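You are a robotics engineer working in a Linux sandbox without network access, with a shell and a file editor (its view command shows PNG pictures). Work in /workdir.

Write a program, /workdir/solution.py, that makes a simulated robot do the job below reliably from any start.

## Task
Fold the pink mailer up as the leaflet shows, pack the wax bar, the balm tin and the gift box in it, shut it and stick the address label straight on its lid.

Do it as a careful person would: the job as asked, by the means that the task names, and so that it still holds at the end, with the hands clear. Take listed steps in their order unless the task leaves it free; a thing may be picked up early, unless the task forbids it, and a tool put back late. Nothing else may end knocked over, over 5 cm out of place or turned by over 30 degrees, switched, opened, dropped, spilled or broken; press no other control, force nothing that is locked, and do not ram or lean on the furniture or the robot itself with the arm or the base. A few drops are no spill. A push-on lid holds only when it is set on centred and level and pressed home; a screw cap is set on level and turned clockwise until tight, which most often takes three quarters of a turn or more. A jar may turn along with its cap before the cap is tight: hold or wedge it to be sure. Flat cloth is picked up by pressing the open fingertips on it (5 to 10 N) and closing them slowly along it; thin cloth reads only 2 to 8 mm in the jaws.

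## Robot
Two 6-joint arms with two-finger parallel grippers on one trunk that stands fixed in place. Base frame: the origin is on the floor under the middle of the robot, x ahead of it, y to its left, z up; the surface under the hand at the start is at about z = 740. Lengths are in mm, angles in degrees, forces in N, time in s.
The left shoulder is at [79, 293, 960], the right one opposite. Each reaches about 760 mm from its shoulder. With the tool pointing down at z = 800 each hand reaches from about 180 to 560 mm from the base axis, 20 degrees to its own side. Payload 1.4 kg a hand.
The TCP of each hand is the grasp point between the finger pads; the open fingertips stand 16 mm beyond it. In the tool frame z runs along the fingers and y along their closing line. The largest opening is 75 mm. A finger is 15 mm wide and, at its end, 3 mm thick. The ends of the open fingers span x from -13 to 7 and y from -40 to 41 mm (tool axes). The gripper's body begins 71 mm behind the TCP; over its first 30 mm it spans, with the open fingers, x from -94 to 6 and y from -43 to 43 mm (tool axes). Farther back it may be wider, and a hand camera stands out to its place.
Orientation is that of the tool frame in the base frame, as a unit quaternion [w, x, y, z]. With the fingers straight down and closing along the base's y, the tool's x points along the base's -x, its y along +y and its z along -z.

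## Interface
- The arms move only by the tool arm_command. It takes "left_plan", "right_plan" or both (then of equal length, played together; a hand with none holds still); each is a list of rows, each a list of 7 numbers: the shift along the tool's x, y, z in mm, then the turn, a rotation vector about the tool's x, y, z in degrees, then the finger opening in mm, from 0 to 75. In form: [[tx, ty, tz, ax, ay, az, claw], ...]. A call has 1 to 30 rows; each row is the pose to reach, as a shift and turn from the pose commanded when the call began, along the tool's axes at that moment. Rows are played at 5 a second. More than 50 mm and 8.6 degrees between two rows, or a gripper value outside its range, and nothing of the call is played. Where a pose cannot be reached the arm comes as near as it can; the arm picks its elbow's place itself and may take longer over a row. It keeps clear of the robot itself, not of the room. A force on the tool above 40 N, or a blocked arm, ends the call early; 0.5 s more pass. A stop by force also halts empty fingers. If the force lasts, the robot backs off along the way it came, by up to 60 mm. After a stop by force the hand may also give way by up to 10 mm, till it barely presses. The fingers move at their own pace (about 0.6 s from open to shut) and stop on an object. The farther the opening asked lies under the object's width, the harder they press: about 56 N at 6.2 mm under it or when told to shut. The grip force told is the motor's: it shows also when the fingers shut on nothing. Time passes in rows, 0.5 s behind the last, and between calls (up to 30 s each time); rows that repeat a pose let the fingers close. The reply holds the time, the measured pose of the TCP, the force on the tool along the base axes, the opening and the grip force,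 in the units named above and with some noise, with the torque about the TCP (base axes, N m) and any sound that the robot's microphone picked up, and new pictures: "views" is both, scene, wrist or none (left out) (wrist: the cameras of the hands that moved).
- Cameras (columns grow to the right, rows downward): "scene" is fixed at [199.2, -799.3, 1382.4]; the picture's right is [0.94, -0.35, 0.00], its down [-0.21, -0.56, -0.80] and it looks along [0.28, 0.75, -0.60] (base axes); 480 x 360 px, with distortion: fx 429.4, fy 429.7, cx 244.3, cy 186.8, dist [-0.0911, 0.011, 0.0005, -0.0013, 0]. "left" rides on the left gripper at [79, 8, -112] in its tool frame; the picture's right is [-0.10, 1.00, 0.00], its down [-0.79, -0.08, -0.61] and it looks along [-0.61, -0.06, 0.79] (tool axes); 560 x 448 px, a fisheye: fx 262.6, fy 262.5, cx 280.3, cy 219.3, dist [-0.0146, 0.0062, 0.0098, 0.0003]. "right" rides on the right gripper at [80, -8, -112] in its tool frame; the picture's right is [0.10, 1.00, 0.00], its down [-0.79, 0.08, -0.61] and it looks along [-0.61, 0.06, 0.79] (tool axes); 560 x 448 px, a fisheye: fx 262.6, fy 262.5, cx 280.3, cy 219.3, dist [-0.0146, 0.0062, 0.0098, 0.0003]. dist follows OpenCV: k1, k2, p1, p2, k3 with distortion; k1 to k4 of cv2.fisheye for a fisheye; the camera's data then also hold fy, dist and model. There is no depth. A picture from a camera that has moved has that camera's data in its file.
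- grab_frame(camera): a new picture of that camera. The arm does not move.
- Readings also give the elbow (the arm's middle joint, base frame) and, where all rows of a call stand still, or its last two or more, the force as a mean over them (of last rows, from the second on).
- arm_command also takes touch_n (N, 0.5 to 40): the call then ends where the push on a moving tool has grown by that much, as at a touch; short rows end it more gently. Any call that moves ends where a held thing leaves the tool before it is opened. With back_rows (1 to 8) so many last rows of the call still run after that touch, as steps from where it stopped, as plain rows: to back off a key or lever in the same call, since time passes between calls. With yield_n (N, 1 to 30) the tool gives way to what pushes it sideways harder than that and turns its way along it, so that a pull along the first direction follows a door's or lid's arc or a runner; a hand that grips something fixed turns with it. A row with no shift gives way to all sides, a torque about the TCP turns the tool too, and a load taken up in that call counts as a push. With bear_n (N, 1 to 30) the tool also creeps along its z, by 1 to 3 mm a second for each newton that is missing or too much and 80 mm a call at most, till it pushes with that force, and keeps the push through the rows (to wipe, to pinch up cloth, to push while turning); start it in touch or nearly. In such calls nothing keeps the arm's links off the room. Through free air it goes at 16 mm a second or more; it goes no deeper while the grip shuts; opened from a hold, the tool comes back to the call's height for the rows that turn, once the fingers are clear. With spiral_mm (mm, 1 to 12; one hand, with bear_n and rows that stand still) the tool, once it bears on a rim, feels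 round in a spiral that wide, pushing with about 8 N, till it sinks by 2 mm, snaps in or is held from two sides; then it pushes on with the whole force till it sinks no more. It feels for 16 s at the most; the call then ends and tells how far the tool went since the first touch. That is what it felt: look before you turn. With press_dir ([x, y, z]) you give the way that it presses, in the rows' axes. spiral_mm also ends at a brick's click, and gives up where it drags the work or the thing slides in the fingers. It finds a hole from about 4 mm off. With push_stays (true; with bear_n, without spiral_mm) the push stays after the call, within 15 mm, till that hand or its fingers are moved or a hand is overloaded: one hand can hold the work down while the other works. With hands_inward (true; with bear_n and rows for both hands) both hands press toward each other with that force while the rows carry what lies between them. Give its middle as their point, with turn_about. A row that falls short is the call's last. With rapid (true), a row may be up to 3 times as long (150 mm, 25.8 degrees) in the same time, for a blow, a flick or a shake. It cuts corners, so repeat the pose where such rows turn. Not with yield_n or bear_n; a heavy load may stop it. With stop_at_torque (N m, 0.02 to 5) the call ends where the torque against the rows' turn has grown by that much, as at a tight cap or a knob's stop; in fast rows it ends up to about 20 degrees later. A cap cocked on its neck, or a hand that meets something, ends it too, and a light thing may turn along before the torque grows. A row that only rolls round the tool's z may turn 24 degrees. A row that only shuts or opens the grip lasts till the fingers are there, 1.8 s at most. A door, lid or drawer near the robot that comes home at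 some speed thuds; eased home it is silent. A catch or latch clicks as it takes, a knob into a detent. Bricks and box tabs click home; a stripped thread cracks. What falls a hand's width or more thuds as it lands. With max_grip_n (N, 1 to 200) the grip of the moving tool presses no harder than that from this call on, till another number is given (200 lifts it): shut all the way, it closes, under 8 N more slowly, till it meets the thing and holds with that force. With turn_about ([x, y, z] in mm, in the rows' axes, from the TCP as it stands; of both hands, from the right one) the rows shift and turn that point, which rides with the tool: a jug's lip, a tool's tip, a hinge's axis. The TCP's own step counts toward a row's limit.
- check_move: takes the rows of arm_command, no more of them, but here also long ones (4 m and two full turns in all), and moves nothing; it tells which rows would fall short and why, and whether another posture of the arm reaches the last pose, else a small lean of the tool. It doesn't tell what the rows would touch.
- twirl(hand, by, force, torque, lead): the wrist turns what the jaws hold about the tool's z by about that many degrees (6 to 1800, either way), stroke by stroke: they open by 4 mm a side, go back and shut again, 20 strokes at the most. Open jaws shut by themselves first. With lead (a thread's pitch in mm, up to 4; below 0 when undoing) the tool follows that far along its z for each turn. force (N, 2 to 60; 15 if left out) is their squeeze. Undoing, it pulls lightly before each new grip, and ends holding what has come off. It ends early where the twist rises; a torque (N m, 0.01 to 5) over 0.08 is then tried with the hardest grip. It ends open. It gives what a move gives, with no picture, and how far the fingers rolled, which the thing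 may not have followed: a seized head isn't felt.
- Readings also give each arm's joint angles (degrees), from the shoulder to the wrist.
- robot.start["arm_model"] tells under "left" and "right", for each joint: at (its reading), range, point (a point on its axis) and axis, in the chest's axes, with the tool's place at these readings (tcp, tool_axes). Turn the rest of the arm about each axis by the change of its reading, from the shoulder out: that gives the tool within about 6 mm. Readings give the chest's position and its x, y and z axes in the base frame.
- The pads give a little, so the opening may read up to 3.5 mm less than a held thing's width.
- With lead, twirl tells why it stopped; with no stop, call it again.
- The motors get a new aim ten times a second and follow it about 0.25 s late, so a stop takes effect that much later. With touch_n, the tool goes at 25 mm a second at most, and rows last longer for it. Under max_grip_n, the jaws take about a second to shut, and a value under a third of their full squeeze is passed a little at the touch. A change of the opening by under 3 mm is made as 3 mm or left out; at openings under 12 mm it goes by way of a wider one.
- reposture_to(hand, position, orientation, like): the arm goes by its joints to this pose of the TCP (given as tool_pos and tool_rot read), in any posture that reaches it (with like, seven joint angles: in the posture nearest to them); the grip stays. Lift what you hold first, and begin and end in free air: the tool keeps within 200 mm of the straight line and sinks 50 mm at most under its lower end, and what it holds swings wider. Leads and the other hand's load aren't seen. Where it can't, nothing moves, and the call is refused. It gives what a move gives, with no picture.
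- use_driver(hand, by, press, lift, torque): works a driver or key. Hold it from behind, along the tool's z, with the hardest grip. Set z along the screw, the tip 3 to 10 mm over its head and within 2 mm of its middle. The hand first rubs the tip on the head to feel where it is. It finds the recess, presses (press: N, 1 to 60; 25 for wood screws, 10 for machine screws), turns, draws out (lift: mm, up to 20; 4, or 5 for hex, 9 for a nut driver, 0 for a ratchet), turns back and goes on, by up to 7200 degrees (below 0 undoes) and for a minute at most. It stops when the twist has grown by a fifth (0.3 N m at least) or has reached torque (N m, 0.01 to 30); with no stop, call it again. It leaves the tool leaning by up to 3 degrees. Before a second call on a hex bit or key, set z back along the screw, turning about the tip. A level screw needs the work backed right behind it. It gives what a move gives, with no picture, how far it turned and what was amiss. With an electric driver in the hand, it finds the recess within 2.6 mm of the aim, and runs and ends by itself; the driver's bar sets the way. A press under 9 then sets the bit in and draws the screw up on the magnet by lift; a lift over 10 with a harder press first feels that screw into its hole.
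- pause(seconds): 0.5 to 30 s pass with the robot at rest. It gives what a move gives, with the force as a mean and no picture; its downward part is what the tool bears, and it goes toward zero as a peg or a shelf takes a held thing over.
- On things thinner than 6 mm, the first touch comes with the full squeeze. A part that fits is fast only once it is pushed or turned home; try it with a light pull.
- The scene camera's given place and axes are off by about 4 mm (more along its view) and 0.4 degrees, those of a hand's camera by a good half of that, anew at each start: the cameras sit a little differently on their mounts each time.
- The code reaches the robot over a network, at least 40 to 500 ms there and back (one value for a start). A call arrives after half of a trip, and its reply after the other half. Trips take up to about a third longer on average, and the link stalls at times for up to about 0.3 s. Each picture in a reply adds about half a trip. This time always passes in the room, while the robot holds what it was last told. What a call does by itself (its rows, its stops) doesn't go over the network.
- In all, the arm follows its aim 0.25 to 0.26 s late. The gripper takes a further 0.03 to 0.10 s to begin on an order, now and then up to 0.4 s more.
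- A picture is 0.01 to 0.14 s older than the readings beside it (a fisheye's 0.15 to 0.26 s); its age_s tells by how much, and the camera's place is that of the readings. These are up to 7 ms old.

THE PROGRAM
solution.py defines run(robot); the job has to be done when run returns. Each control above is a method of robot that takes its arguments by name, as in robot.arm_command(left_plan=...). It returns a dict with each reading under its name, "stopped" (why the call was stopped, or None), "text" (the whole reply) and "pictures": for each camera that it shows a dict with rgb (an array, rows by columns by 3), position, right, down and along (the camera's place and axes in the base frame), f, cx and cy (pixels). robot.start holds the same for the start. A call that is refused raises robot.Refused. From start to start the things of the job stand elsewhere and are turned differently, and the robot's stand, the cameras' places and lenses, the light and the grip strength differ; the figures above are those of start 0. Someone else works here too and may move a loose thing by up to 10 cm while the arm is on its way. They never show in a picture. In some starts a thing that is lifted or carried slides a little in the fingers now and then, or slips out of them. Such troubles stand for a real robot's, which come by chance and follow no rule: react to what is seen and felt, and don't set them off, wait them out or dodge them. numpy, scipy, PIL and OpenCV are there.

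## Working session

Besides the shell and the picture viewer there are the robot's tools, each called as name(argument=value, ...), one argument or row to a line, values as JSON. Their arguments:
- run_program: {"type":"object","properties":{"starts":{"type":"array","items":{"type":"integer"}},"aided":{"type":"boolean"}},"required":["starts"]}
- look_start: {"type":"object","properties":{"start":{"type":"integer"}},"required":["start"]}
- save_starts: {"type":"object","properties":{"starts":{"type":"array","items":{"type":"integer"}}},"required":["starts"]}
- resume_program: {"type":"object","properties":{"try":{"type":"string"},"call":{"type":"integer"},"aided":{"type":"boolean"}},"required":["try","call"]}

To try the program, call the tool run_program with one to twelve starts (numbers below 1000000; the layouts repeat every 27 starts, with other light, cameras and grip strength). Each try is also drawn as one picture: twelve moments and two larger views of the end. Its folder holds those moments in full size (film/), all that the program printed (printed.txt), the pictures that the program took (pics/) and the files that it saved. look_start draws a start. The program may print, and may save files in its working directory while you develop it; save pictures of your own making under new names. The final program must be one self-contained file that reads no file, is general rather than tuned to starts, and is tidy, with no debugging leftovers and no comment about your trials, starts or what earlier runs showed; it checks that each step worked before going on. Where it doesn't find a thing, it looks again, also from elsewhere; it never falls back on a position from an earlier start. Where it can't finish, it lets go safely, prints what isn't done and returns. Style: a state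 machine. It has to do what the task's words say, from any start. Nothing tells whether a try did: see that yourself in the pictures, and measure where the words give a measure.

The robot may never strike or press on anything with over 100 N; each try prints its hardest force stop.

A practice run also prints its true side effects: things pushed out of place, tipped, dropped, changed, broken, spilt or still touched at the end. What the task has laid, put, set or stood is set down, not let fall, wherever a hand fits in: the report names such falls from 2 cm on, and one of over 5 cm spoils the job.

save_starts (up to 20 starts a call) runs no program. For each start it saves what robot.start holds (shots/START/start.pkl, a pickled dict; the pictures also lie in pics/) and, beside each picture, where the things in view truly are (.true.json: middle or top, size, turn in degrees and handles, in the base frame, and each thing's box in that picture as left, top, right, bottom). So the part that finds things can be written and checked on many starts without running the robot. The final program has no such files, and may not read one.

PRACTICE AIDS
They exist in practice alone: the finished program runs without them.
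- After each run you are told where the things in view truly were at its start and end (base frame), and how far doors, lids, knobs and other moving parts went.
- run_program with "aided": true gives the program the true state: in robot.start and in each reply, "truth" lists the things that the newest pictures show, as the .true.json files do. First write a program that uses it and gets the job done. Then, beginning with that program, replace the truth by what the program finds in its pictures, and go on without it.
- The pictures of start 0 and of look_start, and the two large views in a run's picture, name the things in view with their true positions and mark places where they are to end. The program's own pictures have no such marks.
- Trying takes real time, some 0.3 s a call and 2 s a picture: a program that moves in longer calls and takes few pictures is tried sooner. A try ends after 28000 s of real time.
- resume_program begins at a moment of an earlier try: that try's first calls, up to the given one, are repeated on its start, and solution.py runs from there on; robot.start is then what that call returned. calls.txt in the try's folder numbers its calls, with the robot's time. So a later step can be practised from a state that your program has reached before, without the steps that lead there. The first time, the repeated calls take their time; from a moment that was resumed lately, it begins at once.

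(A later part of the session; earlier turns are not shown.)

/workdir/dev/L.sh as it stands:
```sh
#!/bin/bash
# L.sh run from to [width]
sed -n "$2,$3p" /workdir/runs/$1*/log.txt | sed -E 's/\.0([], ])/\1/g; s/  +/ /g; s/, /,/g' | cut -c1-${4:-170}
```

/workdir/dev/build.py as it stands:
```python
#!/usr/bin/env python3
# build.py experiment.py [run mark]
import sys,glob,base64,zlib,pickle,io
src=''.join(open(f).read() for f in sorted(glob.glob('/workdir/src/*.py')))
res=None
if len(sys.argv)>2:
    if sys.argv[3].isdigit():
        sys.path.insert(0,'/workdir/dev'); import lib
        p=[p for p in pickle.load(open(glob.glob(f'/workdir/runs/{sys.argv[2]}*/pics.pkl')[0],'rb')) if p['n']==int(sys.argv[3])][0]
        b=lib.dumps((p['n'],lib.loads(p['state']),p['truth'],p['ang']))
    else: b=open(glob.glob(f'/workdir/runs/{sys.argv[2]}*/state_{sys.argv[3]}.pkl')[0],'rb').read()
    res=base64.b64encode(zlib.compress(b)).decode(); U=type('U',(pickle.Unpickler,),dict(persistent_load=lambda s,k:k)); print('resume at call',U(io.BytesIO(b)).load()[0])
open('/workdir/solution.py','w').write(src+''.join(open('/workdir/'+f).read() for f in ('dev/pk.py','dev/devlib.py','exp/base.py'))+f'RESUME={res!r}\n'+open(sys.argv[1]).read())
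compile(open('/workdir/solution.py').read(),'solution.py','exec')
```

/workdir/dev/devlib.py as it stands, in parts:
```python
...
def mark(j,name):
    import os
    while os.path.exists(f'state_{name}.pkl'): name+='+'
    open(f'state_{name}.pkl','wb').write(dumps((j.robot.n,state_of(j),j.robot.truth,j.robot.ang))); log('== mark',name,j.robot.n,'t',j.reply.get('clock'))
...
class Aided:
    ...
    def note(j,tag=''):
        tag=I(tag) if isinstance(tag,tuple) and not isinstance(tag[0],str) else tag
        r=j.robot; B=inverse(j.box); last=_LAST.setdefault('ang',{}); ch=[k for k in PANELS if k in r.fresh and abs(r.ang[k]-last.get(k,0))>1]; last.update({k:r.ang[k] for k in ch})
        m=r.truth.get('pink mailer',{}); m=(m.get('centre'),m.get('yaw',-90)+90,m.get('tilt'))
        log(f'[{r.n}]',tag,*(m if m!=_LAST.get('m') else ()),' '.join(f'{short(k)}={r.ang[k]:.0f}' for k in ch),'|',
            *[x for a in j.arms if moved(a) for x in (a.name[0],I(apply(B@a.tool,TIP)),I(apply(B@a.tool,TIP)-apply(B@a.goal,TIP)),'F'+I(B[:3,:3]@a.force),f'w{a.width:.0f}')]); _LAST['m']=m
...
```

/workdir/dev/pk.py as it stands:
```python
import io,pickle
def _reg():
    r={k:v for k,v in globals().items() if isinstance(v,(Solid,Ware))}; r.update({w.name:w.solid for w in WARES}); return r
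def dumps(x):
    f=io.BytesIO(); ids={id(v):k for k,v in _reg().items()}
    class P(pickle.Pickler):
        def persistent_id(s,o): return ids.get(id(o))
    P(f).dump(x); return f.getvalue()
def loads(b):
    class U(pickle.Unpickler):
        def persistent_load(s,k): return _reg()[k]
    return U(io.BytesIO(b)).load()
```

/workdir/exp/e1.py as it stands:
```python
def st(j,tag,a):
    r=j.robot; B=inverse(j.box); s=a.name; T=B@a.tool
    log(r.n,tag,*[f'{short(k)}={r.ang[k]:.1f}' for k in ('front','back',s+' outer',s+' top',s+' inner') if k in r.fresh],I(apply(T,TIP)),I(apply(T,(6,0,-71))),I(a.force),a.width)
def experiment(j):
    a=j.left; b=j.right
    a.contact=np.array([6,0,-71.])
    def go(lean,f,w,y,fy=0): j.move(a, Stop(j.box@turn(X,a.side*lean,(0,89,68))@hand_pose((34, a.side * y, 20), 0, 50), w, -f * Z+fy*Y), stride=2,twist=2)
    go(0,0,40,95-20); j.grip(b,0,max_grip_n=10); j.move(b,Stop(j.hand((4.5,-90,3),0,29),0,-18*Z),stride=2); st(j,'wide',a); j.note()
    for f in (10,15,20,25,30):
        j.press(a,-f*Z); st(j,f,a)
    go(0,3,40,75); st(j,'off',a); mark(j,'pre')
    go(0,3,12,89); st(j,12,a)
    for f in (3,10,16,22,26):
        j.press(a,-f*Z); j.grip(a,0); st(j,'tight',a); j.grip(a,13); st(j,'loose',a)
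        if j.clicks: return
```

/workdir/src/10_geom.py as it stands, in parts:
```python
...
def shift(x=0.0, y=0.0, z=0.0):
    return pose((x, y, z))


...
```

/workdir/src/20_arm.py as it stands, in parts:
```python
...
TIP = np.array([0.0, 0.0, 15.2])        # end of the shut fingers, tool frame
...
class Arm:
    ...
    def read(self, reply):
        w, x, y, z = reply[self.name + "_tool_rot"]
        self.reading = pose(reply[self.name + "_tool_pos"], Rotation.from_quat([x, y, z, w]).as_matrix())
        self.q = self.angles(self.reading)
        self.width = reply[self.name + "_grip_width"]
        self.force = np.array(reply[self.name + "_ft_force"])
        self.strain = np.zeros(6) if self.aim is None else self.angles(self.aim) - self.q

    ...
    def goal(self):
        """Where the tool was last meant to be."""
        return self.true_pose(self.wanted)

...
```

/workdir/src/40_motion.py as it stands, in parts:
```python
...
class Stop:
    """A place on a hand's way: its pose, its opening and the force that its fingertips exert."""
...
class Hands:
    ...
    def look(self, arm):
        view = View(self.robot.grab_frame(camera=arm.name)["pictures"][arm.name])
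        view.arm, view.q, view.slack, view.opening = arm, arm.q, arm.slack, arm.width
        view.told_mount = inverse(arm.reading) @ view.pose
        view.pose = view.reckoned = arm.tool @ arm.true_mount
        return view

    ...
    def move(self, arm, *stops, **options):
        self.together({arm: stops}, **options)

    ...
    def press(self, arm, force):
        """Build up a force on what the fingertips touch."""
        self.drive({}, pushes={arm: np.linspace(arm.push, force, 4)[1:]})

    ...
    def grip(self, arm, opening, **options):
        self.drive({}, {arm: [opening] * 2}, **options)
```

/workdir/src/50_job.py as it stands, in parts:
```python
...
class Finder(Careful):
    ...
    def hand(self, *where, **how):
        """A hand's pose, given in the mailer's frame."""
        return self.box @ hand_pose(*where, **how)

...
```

resume_program(
  try="057_start5",
  call=198,
  aided=true,
)

```text
start 5: the program ran to its end; ended at 558 s after 25 calls; force stops 0; side effects: order box is still touched; order box right front ear is still touched; order box right back ear is still touched; order box right side is still touched; order box left side is still touched; order box left roll is still touched; picture: runs/064_start5/film.png
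truly, at the start (base frame, mm): pink mailer middle [426.0, -121.0, 741.0], turned -109.0 degrees; wax bar middle [521.0, 218.0, 753.0], turned -119.0 degrees; pink mailer inside top [430.0, -123.0, 743.0], turned -109.0 degrees; balm tin middle [442.0, 256.0, 753.0], turned -108.0 degrees; gift box middle [601.0, 180.0, 753.0], turned -112.0 degrees; address label middle [473.0, -466.0, 815.0], turned -75.0 degrees; label feeder middle [510.0, -456.0, 777.0], turned -75.0 degrees; pink mailer right inner wall middle [363.0, -308.0, 741.0], turned to 0.0 degrees (shut 90.0, open 0.0); pink mailer right wall top middle [375.0, -275.0, 741.0], turned to 0.0 degrees (shut 90.0, open 0.0); pink mailer right outer wall middle [386.0, -241.0, 741.0], turned to -0.0 degrees (shut 90.0, open 0.0); pink mailer right back ear middle [473.0, -258.0, 741.0], turned to 0.0 degrees (shut 90.0, open 0.0); pink mailer right front ear middle [306.0, -203.0, 741.0], turned to -0.0 degrees (shut 90.0, open 0.0); orange t-shirt middle [661.0, -669.0, 770.0], its own corners (two of the hem, then the upper outer ends) [[673.0, -701.0, 749.0], [679.0, -675.0, 741.0], [748.0, -611.0, 741.0], [562.0, -696.0, 742.0]], the middle of its top edge [645.0, -626.0, 742.0], 22% lying open; pink mailer right lid wing middle [560.0, -278.0, 741.0], turned to 0.0 degrees (shut 90.0, open 0.0); order tray middle [521.0, 218.0, 744.0], turned -116.0 degrees
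truly, at the end (base frame, mm): pink mailer middle [409.0, -14.0, 741.0], turned -91.0 degrees; wax bar middle [521.0, 218.0, 753.0], turned -119.0 degrees; balm tin middle [442.0, 256.0, 753.0], turned -108.0 degrees; gift box middle [601.0, 180.0, 753.0], turned -112.0 degrees; address label middle [473.0, -466.0, 815.0], turned -75.0 degrees; pink mailer left back ear middle [445.0, 75.0, 774.0], turned to 89.5 degrees (shut 90.0, open 0.0); pink mailer left inner wall middle [411.0, 72.0, 777.0], turned to 108.9 degrees (shut 90.0, open 0.0); pink mailer left outer wall middle [411.0, 79.0, 774.0], turned to 89.8 degrees (shut 90.0, open 0.0); pink mailer right front ear middle [376.0, -104.0, 772.0], turned to 88.8 degrees (shut 90.0, open 0.0); pink mailer right outer wall middle [406.0, -139.0, 749.0], turned to 13.1 degrees (shut 90.0, open 0.0); pink mailer left wall top middle [411.0, 76.0, 808.0], turned to 69.6 degrees (shut 90.0, open 0.0); pink mailer right back ear middle [440.0, -105.0, 774.0], turned to 89.3 degrees (shut 90.0, open 0.0); pink mailer left front ear middle [380.0, 77.0, 772.0], turned to 89.5 degrees (shut 90.0, open 0.0); pink mailer right wall top middle [405.0, -174.0, 757.0], turned to 1.0 degrees (shut 90.0, open 0.0); pink mailer back wall middle [468.0, -16.0, 774.0], turned to 86.2 degrees (shut 90.0, open 0.0); pink mailer left lid wing middle [476.0, 90.0, 861.0], turned to 0.0 degrees (shut 90.0, open 0.0)
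truly, parts that move: pink mailer right inner wall turns from 90 (shut) to 0 (open) degrees: 0 at the start, 0 to 1 on the way, 1 at the end; pink mailer right wall top turns from 90 (shut) to 0 (open) degrees: 0 at the start, 0 to 1 on the way, 1 at the end; pink mailer right outer wall turns from 90 (shut) to 0 (open) degrees: -0 at the start, -0 to 21.3 on the way, 13.1 at the end; pink mailer right back ear turns from 90 (shut) to 0 (open) degrees: 0 at the start, 0 to 91.2 on the way, 89.3 at the end; pink mailer right front ear turns from 90 (shut) to 0 (open) degrees: -0 at the start, -0 to 91 on the way, 88.8 at the end; pink mailer right lid wing turns from 90 (shut) to 0 (open) degrees: 0 at the start, 0 to 0 on the way, 0 at the end; pink mailer left wall top turns from 90 (shut) to 0 (open) degrees: 64.7 at the start, 57.3 to 86.7 on the way, 69.6 at the end; pink mailer left inner wall turns from 90 (shut) to 0 (open) degrees: 115.1 at the start, 63 to 115.1 on the way, 108.9 at the end
```

```bash
cd /workdir && dev/L.sh 064 1 40
```

```text
201 wide front=91.1 back=86.3 LO=90.2 LT=57.4 LI=91.4 (39,73,26) (-32,73,75) (-1,2,2) 38.1
[201] [409,-14,741] -2 0 front=91 back=86 LFE=90 LO=90 LT=57 LI=91 RFE=89 RBE=89 RO=16 | l (39,73,26) (5,-2,6) F(-1,2,2) w38 r (-1,-92,5) (-6,-2,2) F(-3,-1,24) w3
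202 10 front=91.1 back=86.4 LO=89.1 LT=60.1 LI=87.3 (40,69,27) (-32,70,75) (2,0,12) 41.2
203 15 front=91.1 back=86.4 LO=88.3 LT=70.1 LI=78 (38,69,24) (-33,70,73) (3,0,16) 41.2
204 20 front=91.1 back=86.4 LO=88.1 LT=79.5 LI=72.3 (37,71,22) (-34,72,71) (2,-2,21) 37.8
205 25 front=91.1 back=86.4 LO=88.3 LT=85.9 LI=63.7 (37,69,20) (-34,70,70) (4,-4,23) 40.0
206 30 front=91.1 back=86.4 LO=88.3 LT=86.7 LI=63 (37,69,17) (-34,70,67) (5,-6,24) 40.0
207 off front=91.1 back=86.4 LO=88.4 LT=82.9 LI=68.7 (33,76,22) (-37,76,73) (0,1,0) 40.6
== mark pre 207 t 536.0
208 12 front=91.1 back=86.4 LO=90 LT=70.3 LI=104.1 (33,85,23) (-37,86,74) (0,0,4) 13.6
210 tight front=91.1 back=86.4 LO=90 LT=69.5 LI=110.6 (33,88,23) (-36,90,74) (0,0,5) 8.4
211 loose front=91.1 back=86.4 LO=89.9 LT=69.3 LI=109.3 (33,87,24) (-37,89,75) (0,0,1) 12.4
213 tight front=91.1 back=86.4 LO=90 LT=69.7 LI=110.4 (34,86,23) (-36,88,74) (-4,-1,16) 8.4
214 loose front=91.1 back=86.4 LO=89.8 LT=69.5 LI=109.2 (34,84,23) (-36,87,74) (-2,-1,15) 12.4
216 tight front=91.1 back=86.4 LO=90.3 LT=70.5 LI=109.6 (33,85,23) (-36,87,74) (-4,0,20) 8.7
217 loose front=91.1 back=86.4 LO=89.8 LT=69.6 LI=108.9 (34,84,22) (-36,86,73) (-2,-2,22) 12.4
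219 tight front=91.1 back=86.3 LO=90.3 LT=68.4 LI=111.6 (30,86,18) (-39,88,69) (-2,1,26) 8.7
220 loose front=91.1 back=86.3 LO=89.8 LT=69.6 LI=109 (30,84,18) (-39,87,69) (-3,0,27) 12.4
222 tight front=91.1 back=86.2 LO=90.3 LT=68.3 LI=111.7 (30,85,17) (-39,87,69) (-3,1,28) 8.7
223 loose front=91.1 back=86.2 LO=89.8 LT=69.6 LI=108.9 (30,83,16) (-39,86,68) (-2,0,30) 12.4
== mark end 223 t 557.7
real 129.53 cpu 2.35 pics 0
```

```bash
cd /workdir && python3 - <<'E'
s=open('exp/e1.py').read()
s=s[:s.index('    go(0,0,40')].replace("('front','back',s+' outer'","(s+' outer'")+'''    go(0,3,12,89); j.grip(a,0,max_grip_n=45); j.grip(a,0,max_grip_n=6); st(j,'light',a)
    def ramp(fs=(10,18,26,32)):
        for f in fs:
            j.press(a,-f*Z); st(j,f,a)
            if j.clicks: return True
    if ramp(): return
    go(0,3,14,89); j.grip(a,10.4,max_grip_n=45); st(j,10.4,a)
    if ramp(): return
    go(7,3,14,89); st(j,'lean',a)
    if ramp(): return
'''
open('exp/e1.py','w').write(s)
E
python3 dev/build.py exp/e1.py 064 pre
```

```text
resume at call 207
```

resume_program(
  try="064_start5",
  call=207,
  aided=true,
)

```text
start 5: the program ran to its end; ended at 562 s after 18 calls; force stops 0; side effects: order box is still touched; order box right front ear is still touched; order box right back ear is still touched; order box right side is still touched; order box left inner is still touched; order box left roll is still touched; picture: runs/065_start5/film.png
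truly, at the start (base frame, mm): pink mailer middle [426.0, -121.0, 741.0], turned -109.0 degrees; wax bar middle [521.0, 218.0, 753.0], turned -119.0 degrees; pink mailer inside top [430.0, -123.0, 743.0], turned -109.0 degrees; balm tin middle [442.0, 256.0, 753.0], turned -108.0 degrees; gift box middle [601.0, 180.0, 753.0], turned -112.0 degrees; address label middle [473.0, -466.0, 815.0], turned -75.0 degrees; label feeder middle [510.0, -456.0, 777.0], turned -75.0 degrees; pink mailer right inner wall middle [363.0, -308.0, 741.0], turned to 0.0 degrees (shut 90.0, open 0.0); pink mailer right wall top middle [375.0, -275.0, 741.0], turned to 0.0 degrees (shut 90.0, open 0.0); pink mailer right outer wall middle [386.0, -241.0, 741.0], turned to -0.0 degrees (shut 90.0, open 0.0); pink mailer right back ear middle [473.0, -258.0, 741.0], turned to 0.0 degrees (shut 90.0, open 0.0); pink mailer right front ear middle [306.0, -203.0, 741.0], turned to -0.0 degrees (shut 90.0, open 0.0); orange t-shirt middle [661.0, -669.0, 770.0], its own corners (two of the hem, then the upper outer ends) [[673.0, -701.0, 749.0], [679.0, -675.0, 741.0], [748.0, -611.0, 741.0], [562.0, -696.0, 742.0]], the middle of its top edge [645.0, -626.0, 742.0], 22% lying open; pink mailer right lid wing middle [560.0, -278.0, 741.0], turned to 0.0 degrees (shut 90.0, open 0.0); order tray middle [521.0, 218.0, 744.0], turned -116.0 degrees
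truly, at the end (base frame, mm): pink mailer middle [409.0, -14.0, 741.0], turned -91.0 degrees; wax bar middle [521.0, 218.0, 753.0], turned -119.0 degrees; balm tin middle [442.0, 256.0, 753.0], turned -108.0 degrees; gift box middle [601.0, 180.0, 753.0], turned -112.0 degrees; address label middle [473.0, -466.0, 815.0], turned -75.0 degrees; pink mailer left back ear middle [444.0, 75.0, 774.0], turned to 89.5 degrees (shut 90.0, open 0.0); pink mailer left outer wall middle [411.0, 79.0, 774.0], turned to 89.9 degrees (shut 90.0, open 0.0); pink mailer left inner wall middle [411.0, 72.0, 777.0], turned to 109.2 degrees (shut 90.0, open 0.0); pink mailer right front ear middle [376.0, -104.0, 772.0], turned to 88.8 degrees (shut 90.0, open 0.0); pink mailer right outer wall middle [406.0, -139.0, 749.0], turned to 13.0 degrees (shut 90.0, open 0.0); pink mailer left wall top middle [411.0, 76.0, 808.0], turned to 69.5 degrees (shut 90.0, open 0.0); pink mailer right back ear middle [440.0, -105.0, 774.0], turned to 89.3 degrees (shut 90.0, open 0.0); pink mailer left front ear middle [380.0, 77.0, 772.0], turned to 89.6 degrees (shut 90.0, open 0.0); pink mailer right wall top middle [405.0, -174.0, 757.0], turned to 1.0 degrees (shut 90.0, open 0.0); pink mailer back wall middle [467.0, -15.0, 774.0], turned to 86.4 degrees (shut 90.0, open 0.0); pink mailer left lid wing middle [476.0, 90.0, 861.0], turned to 0.0 degrees (shut 90.0, open 0.0)
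truly, parts that move: pink mailer right inner wall turns from 90 (shut) to 0 (open) degrees: 0 at the start, 0 to 1 on the way, 1 at the end; pink mailer right wall top turns from 90 (shut) to 0 (open) degrees: 0 at the start, 0 to 1 on the way, 1 at the end; pink mailer right outer wall turns from 90 (shut) to 0 (open) degrees: -0 at the start, -0 to 21.3 on the way, 13 at the end; pink mailer right back ear turns from 90 (shut) to 0 (open) degrees: 0 at the start, 0 to 91.2 on the way, 89.3 at the end; pink mailer right front ear turns from 90 (shut) to 0 (open) degrees: -0 at the start, -0 to 91 on the way, 88.8 at the end; pink mailer right lid wing turns from 90 (shut) to 0 (open) degrees: 0 at the start, 0 to 0 on the way, 0 at the end; pink mailer left wall top turns from 90 (shut) to 0 (open) degrees: 64.7 at the start, 57.3 to 86.7 on the way, 69.5 at the end; pink mailer left inner wall turns from 90 (shut) to 0 (open) degrees: 115.1 at the start, 63 to 115.1 on the way, 109.2 at the end
```

```bash
cd /workdir && dev/L.sh 065 1 40
```

```text
210 light LO=90 LT=69.2 LI=110.9 (33,88,23) (-37,90,74) (1,0,4) 8.4
211 10 LO=90 LT=69.2 LI=110.9 (34,86,23) (-36,87,74) (0,0,16) 8.4
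212 18 LO=90 LT=69.3 LI=110.8 (31,85,21) (-38,87,72) (-1,-1,24) 8.4
213 26 LO=90 LT=69.4 LI=110.7 (30,85,16) (-39,87,68) (-1,-2,28) 8.4
214 32 LO=90 LT=69.5 LI=110.6 (30,83,17) (-39,86,69) (-1,-2,30) 8.4
216 10.4 LO=89.9 LT=69.2 LI=109.4 (33,88,25) (-37,89,76) (-1,0,1) 10.5
217 10 LO=89.9 LT=69.3 LI=109.3 (33,85,23) (-37,87,74) (-1,2,15) 10.5
218 18 LO=89.9 LT=69.4 LI=109.3 (32,84,22) (-37,86,73) (-3,1,24) 10.5
219 26 LO=89.9 LT=69.4 LI=109.2 (29,84,17) (-40,86,68) (0,-1,28) 10.8
220 32 LO=89.9 LT=69.5 LI=109.2 (30,83,17) (-40,85,69) (0,-1,32) 10.5
221 lean LO=89.9 LT=69.3 LI=109.4 (31,88,25) (-38,86,76) (-1,0,0) 13.9
222 10 LO=89.9 LT=69.3 LI=109.3 (31,86,23) (-39,84,74) (0,1,14) 14.3
223 18 LO=89.9 LT=69.4 LI=109.3 (31,85,22) (-39,83,73) (-3,1,24) 14.6
224 26 LO=89.9 LT=69.4 LI=109.2 (28,87,17) (-41,84,68) (-1,0,28) 14.6
225 32 LO=89.9 LT=69.5 LI=109.2 (28,85,17) (-41,83,68) (2,0,33) 14.6
== mark end 225 t 561.5
real 92.21 cpu 2.31 pics 0
```

```bash
cd /workdir && python3 - <<'E'
s=open('exp/e1.py').read()
s=s[:s.index('    go(0,3,12')].replace("(s+' outer'","('front','back',s+' outer'")+'''    j.move(b,Stop(b.tool)); j.grip(b,14); j.move(b,Stop(j.hand((14,-90,24),0,29),14),stride=5); j.grip(b,0,max_grip_n=12); st(j,'took',a)
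    j.move(b,Stop(j.hand((11,-90,3),0,29),0,-20*Z),stride=2); st(j,'down',a); j.note(); j.move(b,Stop(b.tool,0,-10*Z))
    go(0,3,12,89); j.grip(a,0,max_grip_n=45); j.grip(a,16); st(j,'notch',a); mark(j,'notch')
    for f in (10,18,24,29,33):
        j.press(a,-f*Z); st(j,f,a)
        if j.clicks: return
    go(0,0,30,89); j.move(a,a.goal@shift(z=-70)); st(j,'free',a); j.look(a)
    a.contact=TIP; j.move(a,Stop(j.hand((-15,88,85),0,15),0),Stop(j.hand((-15,88,71),0,15),0),stride=6); j.look(a); mark(j,'top')
    for f in (10,20,26,30,34,38):
        j.press(a,-f*Z); st(j,f,a)
        if j.clicks: return
'''
open('exp/e1.py','w').write(s)
E
python3 dev/build.py exp/e1.py 064 pre
```

```text
resume at call 207
```

resume_program(
  try="064_start5",
  call=207,
  aided=true,
)

```text
start 5: the program ran to its end; ended at 555 s after 10 calls; force stops 0; side effects: order box right front ear is still touched; order box right back ear is still touched; order box right side is still touched; order box lid is still touched; order box left roll is still touched; picture: runs/066_start5/film.png
truly, at the start (base frame, mm): pink mailer middle [426.0, -121.0, 741.0], turned -109.0 degrees; wax bar middle [521.0, 218.0, 753.0], turned -119.0 degrees; pink mailer inside top [430.0, -123.0, 743.0], turned -109.0 degrees; balm tin middle [442.0, 256.0, 753.0], turned -108.0 degrees; gift box middle [601.0, 180.0, 753.0], turned -112.0 degrees; address label middle [473.0, -466.0, 815.0], turned -75.0 degrees; label feeder middle [510.0, -456.0, 777.0], turned -75.0 degrees; pink mailer right inner wall middle [363.0, -308.0, 741.0], turned to 0.0 degrees (shut 90.0, open 0.0); pink mailer right wall top middle [375.0, -275.0, 741.0], turned to 0.0 degrees (shut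 90.0, open 0.0); pink mailer right outer wall middle [386.0, -241.0, 741.0], turned to -0.0 degrees (shut 90.0, open 0.0); pink mailer right back ear middle [473.0, -258.0, 741.0], turned to 0.0 degrees (shut 90.0, open 0.0); pink mailer right front ear middle [306.0, -203.0, 741.0], turned to -0.0 degrees (shut 90.0, open 0.0); orange t-shirt middle [661.0, -669.0, 770.0], its own corners (two of the hem, then the upper outer ends) [[673.0, -701.0, 749.0], [679.0, -675.0, 741.0], [748.0, -611.0, 741.0], [562.0, -696.0, 742.0]], the middle of its top edge [645.0, -626.0, 742.0], 22% lying open; pink mailer right lid wing middle [560.0, -278.0, 741.0], turned to 0.0 degrees (shut 90.0, open 0.0); order tray middle [521.0, 218.0, 744.0], turned -116.0 degrees
truly, at the end (base frame, mm): pink mailer middle [410.0, -14.0, 741.0], turned -91.0 degrees; wax bar middle [521.0, 218.0, 753.0], turned -119.0 degrees; balm tin middle [442.0, 256.0, 753.0], turned -108.0 degrees; gift box middle [601.0, 180.0, 753.0], turned -112.0 degrees; address label middle [473.0, -466.0, 815.0], turned -75.0 degrees; pink mailer left outer wall middle [412.0, 79.0, 774.0], turned to 89.6 degrees (shut 90.0, open 0.0); pink mailer left inner wall middle [412.0, 72.0, 776.0], turned to 98.7 degrees (shut 90.0, open 0.0); pink mailer right back ear middle [439.0, -105.0, 772.0], turned to 89.0 degrees (shut 90.0, open 0.0); pink mailer right front ear middle [375.0, -104.0, 774.0], turned to 88.9 degrees (shut 90.0, open 0.0); pink mailer right outer wall middle [407.0, -139.0, 750.0], turned to 14.7 degrees (shut 90.0, open 0.0); pink mailer left wall top middle [412.0, 76.0, 807.0], turned to 80.6 degrees (shut 90.0, open 0.0); pink mailer left front ear middle [379.0, 77.0, 774.0], turned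 to 89.5 degrees (shut 90.0, open 0.0); pink mailer right wall top middle [407.0, -174.0, 759.0], turned to 1.0 degrees (shut 90.0, open 0.0); pink mailer back wall middle [466.0, -15.0, 774.0], turned to 90.8 degrees (shut 90.0, open 0.0); pink mailer left lid wing middle [472.0, 90.0, 861.0], turned to 0.0 degrees (shut 90.0, open 0.0); pink mailer right inner wall middle [406.0, -208.0, 769.0], turned to 1.0 degrees (shut 90.0, open 0.0)
truly, parts that move: pink mailer right inner wall turns from 90 (shut) to 0 (open) degrees: 0 at the start, 0 to 1 on the way, 1 at the end; pink mailer right wall top turns from 90 (shut) to 0 (open) degrees: 0 at the start, 0 to 1 on the way, 1 at the end; pink mailer right outer wall turns from 90 (shut) to 0 (open) degrees: -0 at the start, -0 to 16.1 on the way, 14.7 at the end; pink mailer right back ear turns from 90 (shut) to 0 (open) degrees: 0 at the start, 0 to 89.4 on the way, 89 at the end; pink mailer right front ear turns from 90 (shut) to 0 (open) degrees: -0 at the start, -0 to 88.9 on the way, 88.9 at the end; pink mailer right lid wing turns from 90 (shut) to 0 (open) degrees: 0 at the start, 0 to 0 on the way, 0 at the end; pink mailer left inner wall turns from 90 (shut) to 0 (open) degrees: 68.7 at the start, 68.7 to 107.3 on the way, 98.7 at the end; pink mailer left outer wall turns from 90 (shut) to 0 (open) degrees: 88.4 at the start, 87.8 to 89.9 on the way, 89.6 at the end
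```

```bash
cd /workdir && dev/L.sh 066 1 40 200
```

```text
211 took front=84.9 back=81.5 LO=88.4 LT=74.6 LI=74.9 (34,75,24) (-36,75,74) (0,1,2) 40.6
212 down front=88.3 back=91.3 LO=87.8 LT=72.4 LI=78.1 (34,75,24) (-36,75,74) (-1,0,0) 39.4
[212] [410,-14,742] -1 0 front=88 back=91 LFE=89 LO=88 LT=72 LI=78 RFE=89 RBE=89 RO=14 | l (34,75,24) (0,0,4) F(-1,0,0) w39 r (4,-94,3) (-7,-4,0) F(-2,0,26) w3
216 notch front=87.7 back=90.8 LO=89.8 LT=73.1 LI=106 (34,88,23) (-36,89,74) (2,-1,1) 15.5
== mark notch 216 t 553.3
 ! 217 heard: click,click
217 10 front=87.7 back=90.8 LO=89.6 LT=80.6 LI=98.7 (35,86,22) (-35,88,73) (1,-1,13) 15.5
== mark end 217 t 554.6
real 54.56 cpu 1.71 pics 0
```

```bash
cd /workdir && dev/L.sh 054_start8 1 2;  dev/L.sh 054_start8 9 25; dev/L.sh 054_start5 9 13; dev/L.sh 054_start17 4 13;  dev/L.sh 054_start17 35 37 260
```

```text
blank [362. 36. 740.] 24 0.88
calibrated 18 0.94 [376.9 26.3 740. ] 24.15 [-0.4 2.5 0. 0. 0. 0.1]
[52] seen (376,27,24) [ 0. 1.3 -0.1] sh1.00 
[55] dragged [387,-8,741] 9 0 | l (0,140,4) (-11,1,-1) F(-5,2,8) w0 r (0,-143,5) (0,-3,0) F(3,3,4) w0
[61] seen (401,-13,8) [-0.4 0.8 -0.1] sh1.00 
[64] dragged [386,-13,741] 7 0 | l (0,140,5) (-1,-3,0) F(-4,1,6) w0 r (0,-137,5) (-1,0,0) F(4,3,4) w0
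[70] seen (400,-18,6) [-0.4 0.7 -0.1] sh1.00 
[73] dragged [386,-14,741] 6 0 | l (0,140,5) (0,-3,0) F(-5,1,5) w0
[79] seen (399,-18,6) [-0.8 0.6 -0.2] sh1.00 
!! Trouble while placing the blank: the blank does not come along.
[82] seen (400,-19,6) [ 0. 0.1 -0.2] sh1.00 
== mark placing_the_blank 82 t 171.0
[84] seen (400,-19,6) [ 0.3 0. -0.2] sh1.00 
[87] dragged [385,-16,741] 6 0 | r (0,-138,5) (-1,-1,0) F(3,2,3) w0
[93] seen (399,-21,5) [-0.2 0.2 -0.1] sh1.00 
[96] dragged [386,-16,741] 5 0 | l (0,140,4) (-11,0,-1) F(-6,1,7) w0 r (0,-141,5) (-1,-1,0) F(2,2,4) w0
[102] seen (400,-21,5) [-0.4 0.3 -0. ] sh1.00 
[105] dragged [389,-17,741] 4 0 | l (0,140,4) (-13,1,-1) F(-6,1,6) w0
[111] seen (403,-22,4) [-0.2 0.5 -0.1] sh1.00 
[52] seen (425,-120,-18) [-0.8 0.8 -0.1] sh0.99 
[55] dragged [421,-108,741] -5 0 | l (0,140,4) (-6,3,-1) F(4,-2,4) w0 r (0,-138,5) (5,5,0) F(-4,0,4) w0
[61] seen (421,-106,-4) [0.1 1.5 0. ] sh0.99 
[64] dragged [424,-106,742] 0 0 | l (0,140,4) (-7,4,-1) F(3,-1,4) w0 r (0,-143,5) (1,1,0) F(-4,0,5) w0
[70] seen (423,-105,0) [-0.6 1. 0.1] sh0.99 
 at wax (199,283,4) 0.88 0.68
 at balm (107,309,4) 0.83 1.0
 at gift (281,261,4) 0.9 0.71
 at label (30,-301,75) 0 0.96
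== mark placing_the_blank 48 t 90.3
[52] seen (421,48,14) [-1. 0.2 -0.1] sh0.99 
[55] dragged [412,45,742] 4 0 | l (0,140,4) (0,0,-1) F(-2,0,6) w0 r (0,-142,5) (-2,-2,0) F(3,1,4) w0
[61] seen (416,48,4) [-0.6 -0. -0.1] sh0.99 
[64] dragged [408,47,742] 1 0 | l (0,140,4) (3,3,-1) F(-4,-1,5) w0 r (0,-145,5) (-2,-2,0) F(4,0,4) w0
[70] seen (412,49,1) [-0.7 -0.2 -0.1] sh1.00 
[111] seen (419,47,5) [-0.2 0.4 -0.1] sh0.99 front=74/74 LFE=-0/-8 RFE=85/82
 (0,0,0) [(-51,'joint',6,16)]
 (0,0,80) [(-51,'joint',6,21),(2,'finger -1','feeder',15),(5,'tip -1','feeder',14)]
```

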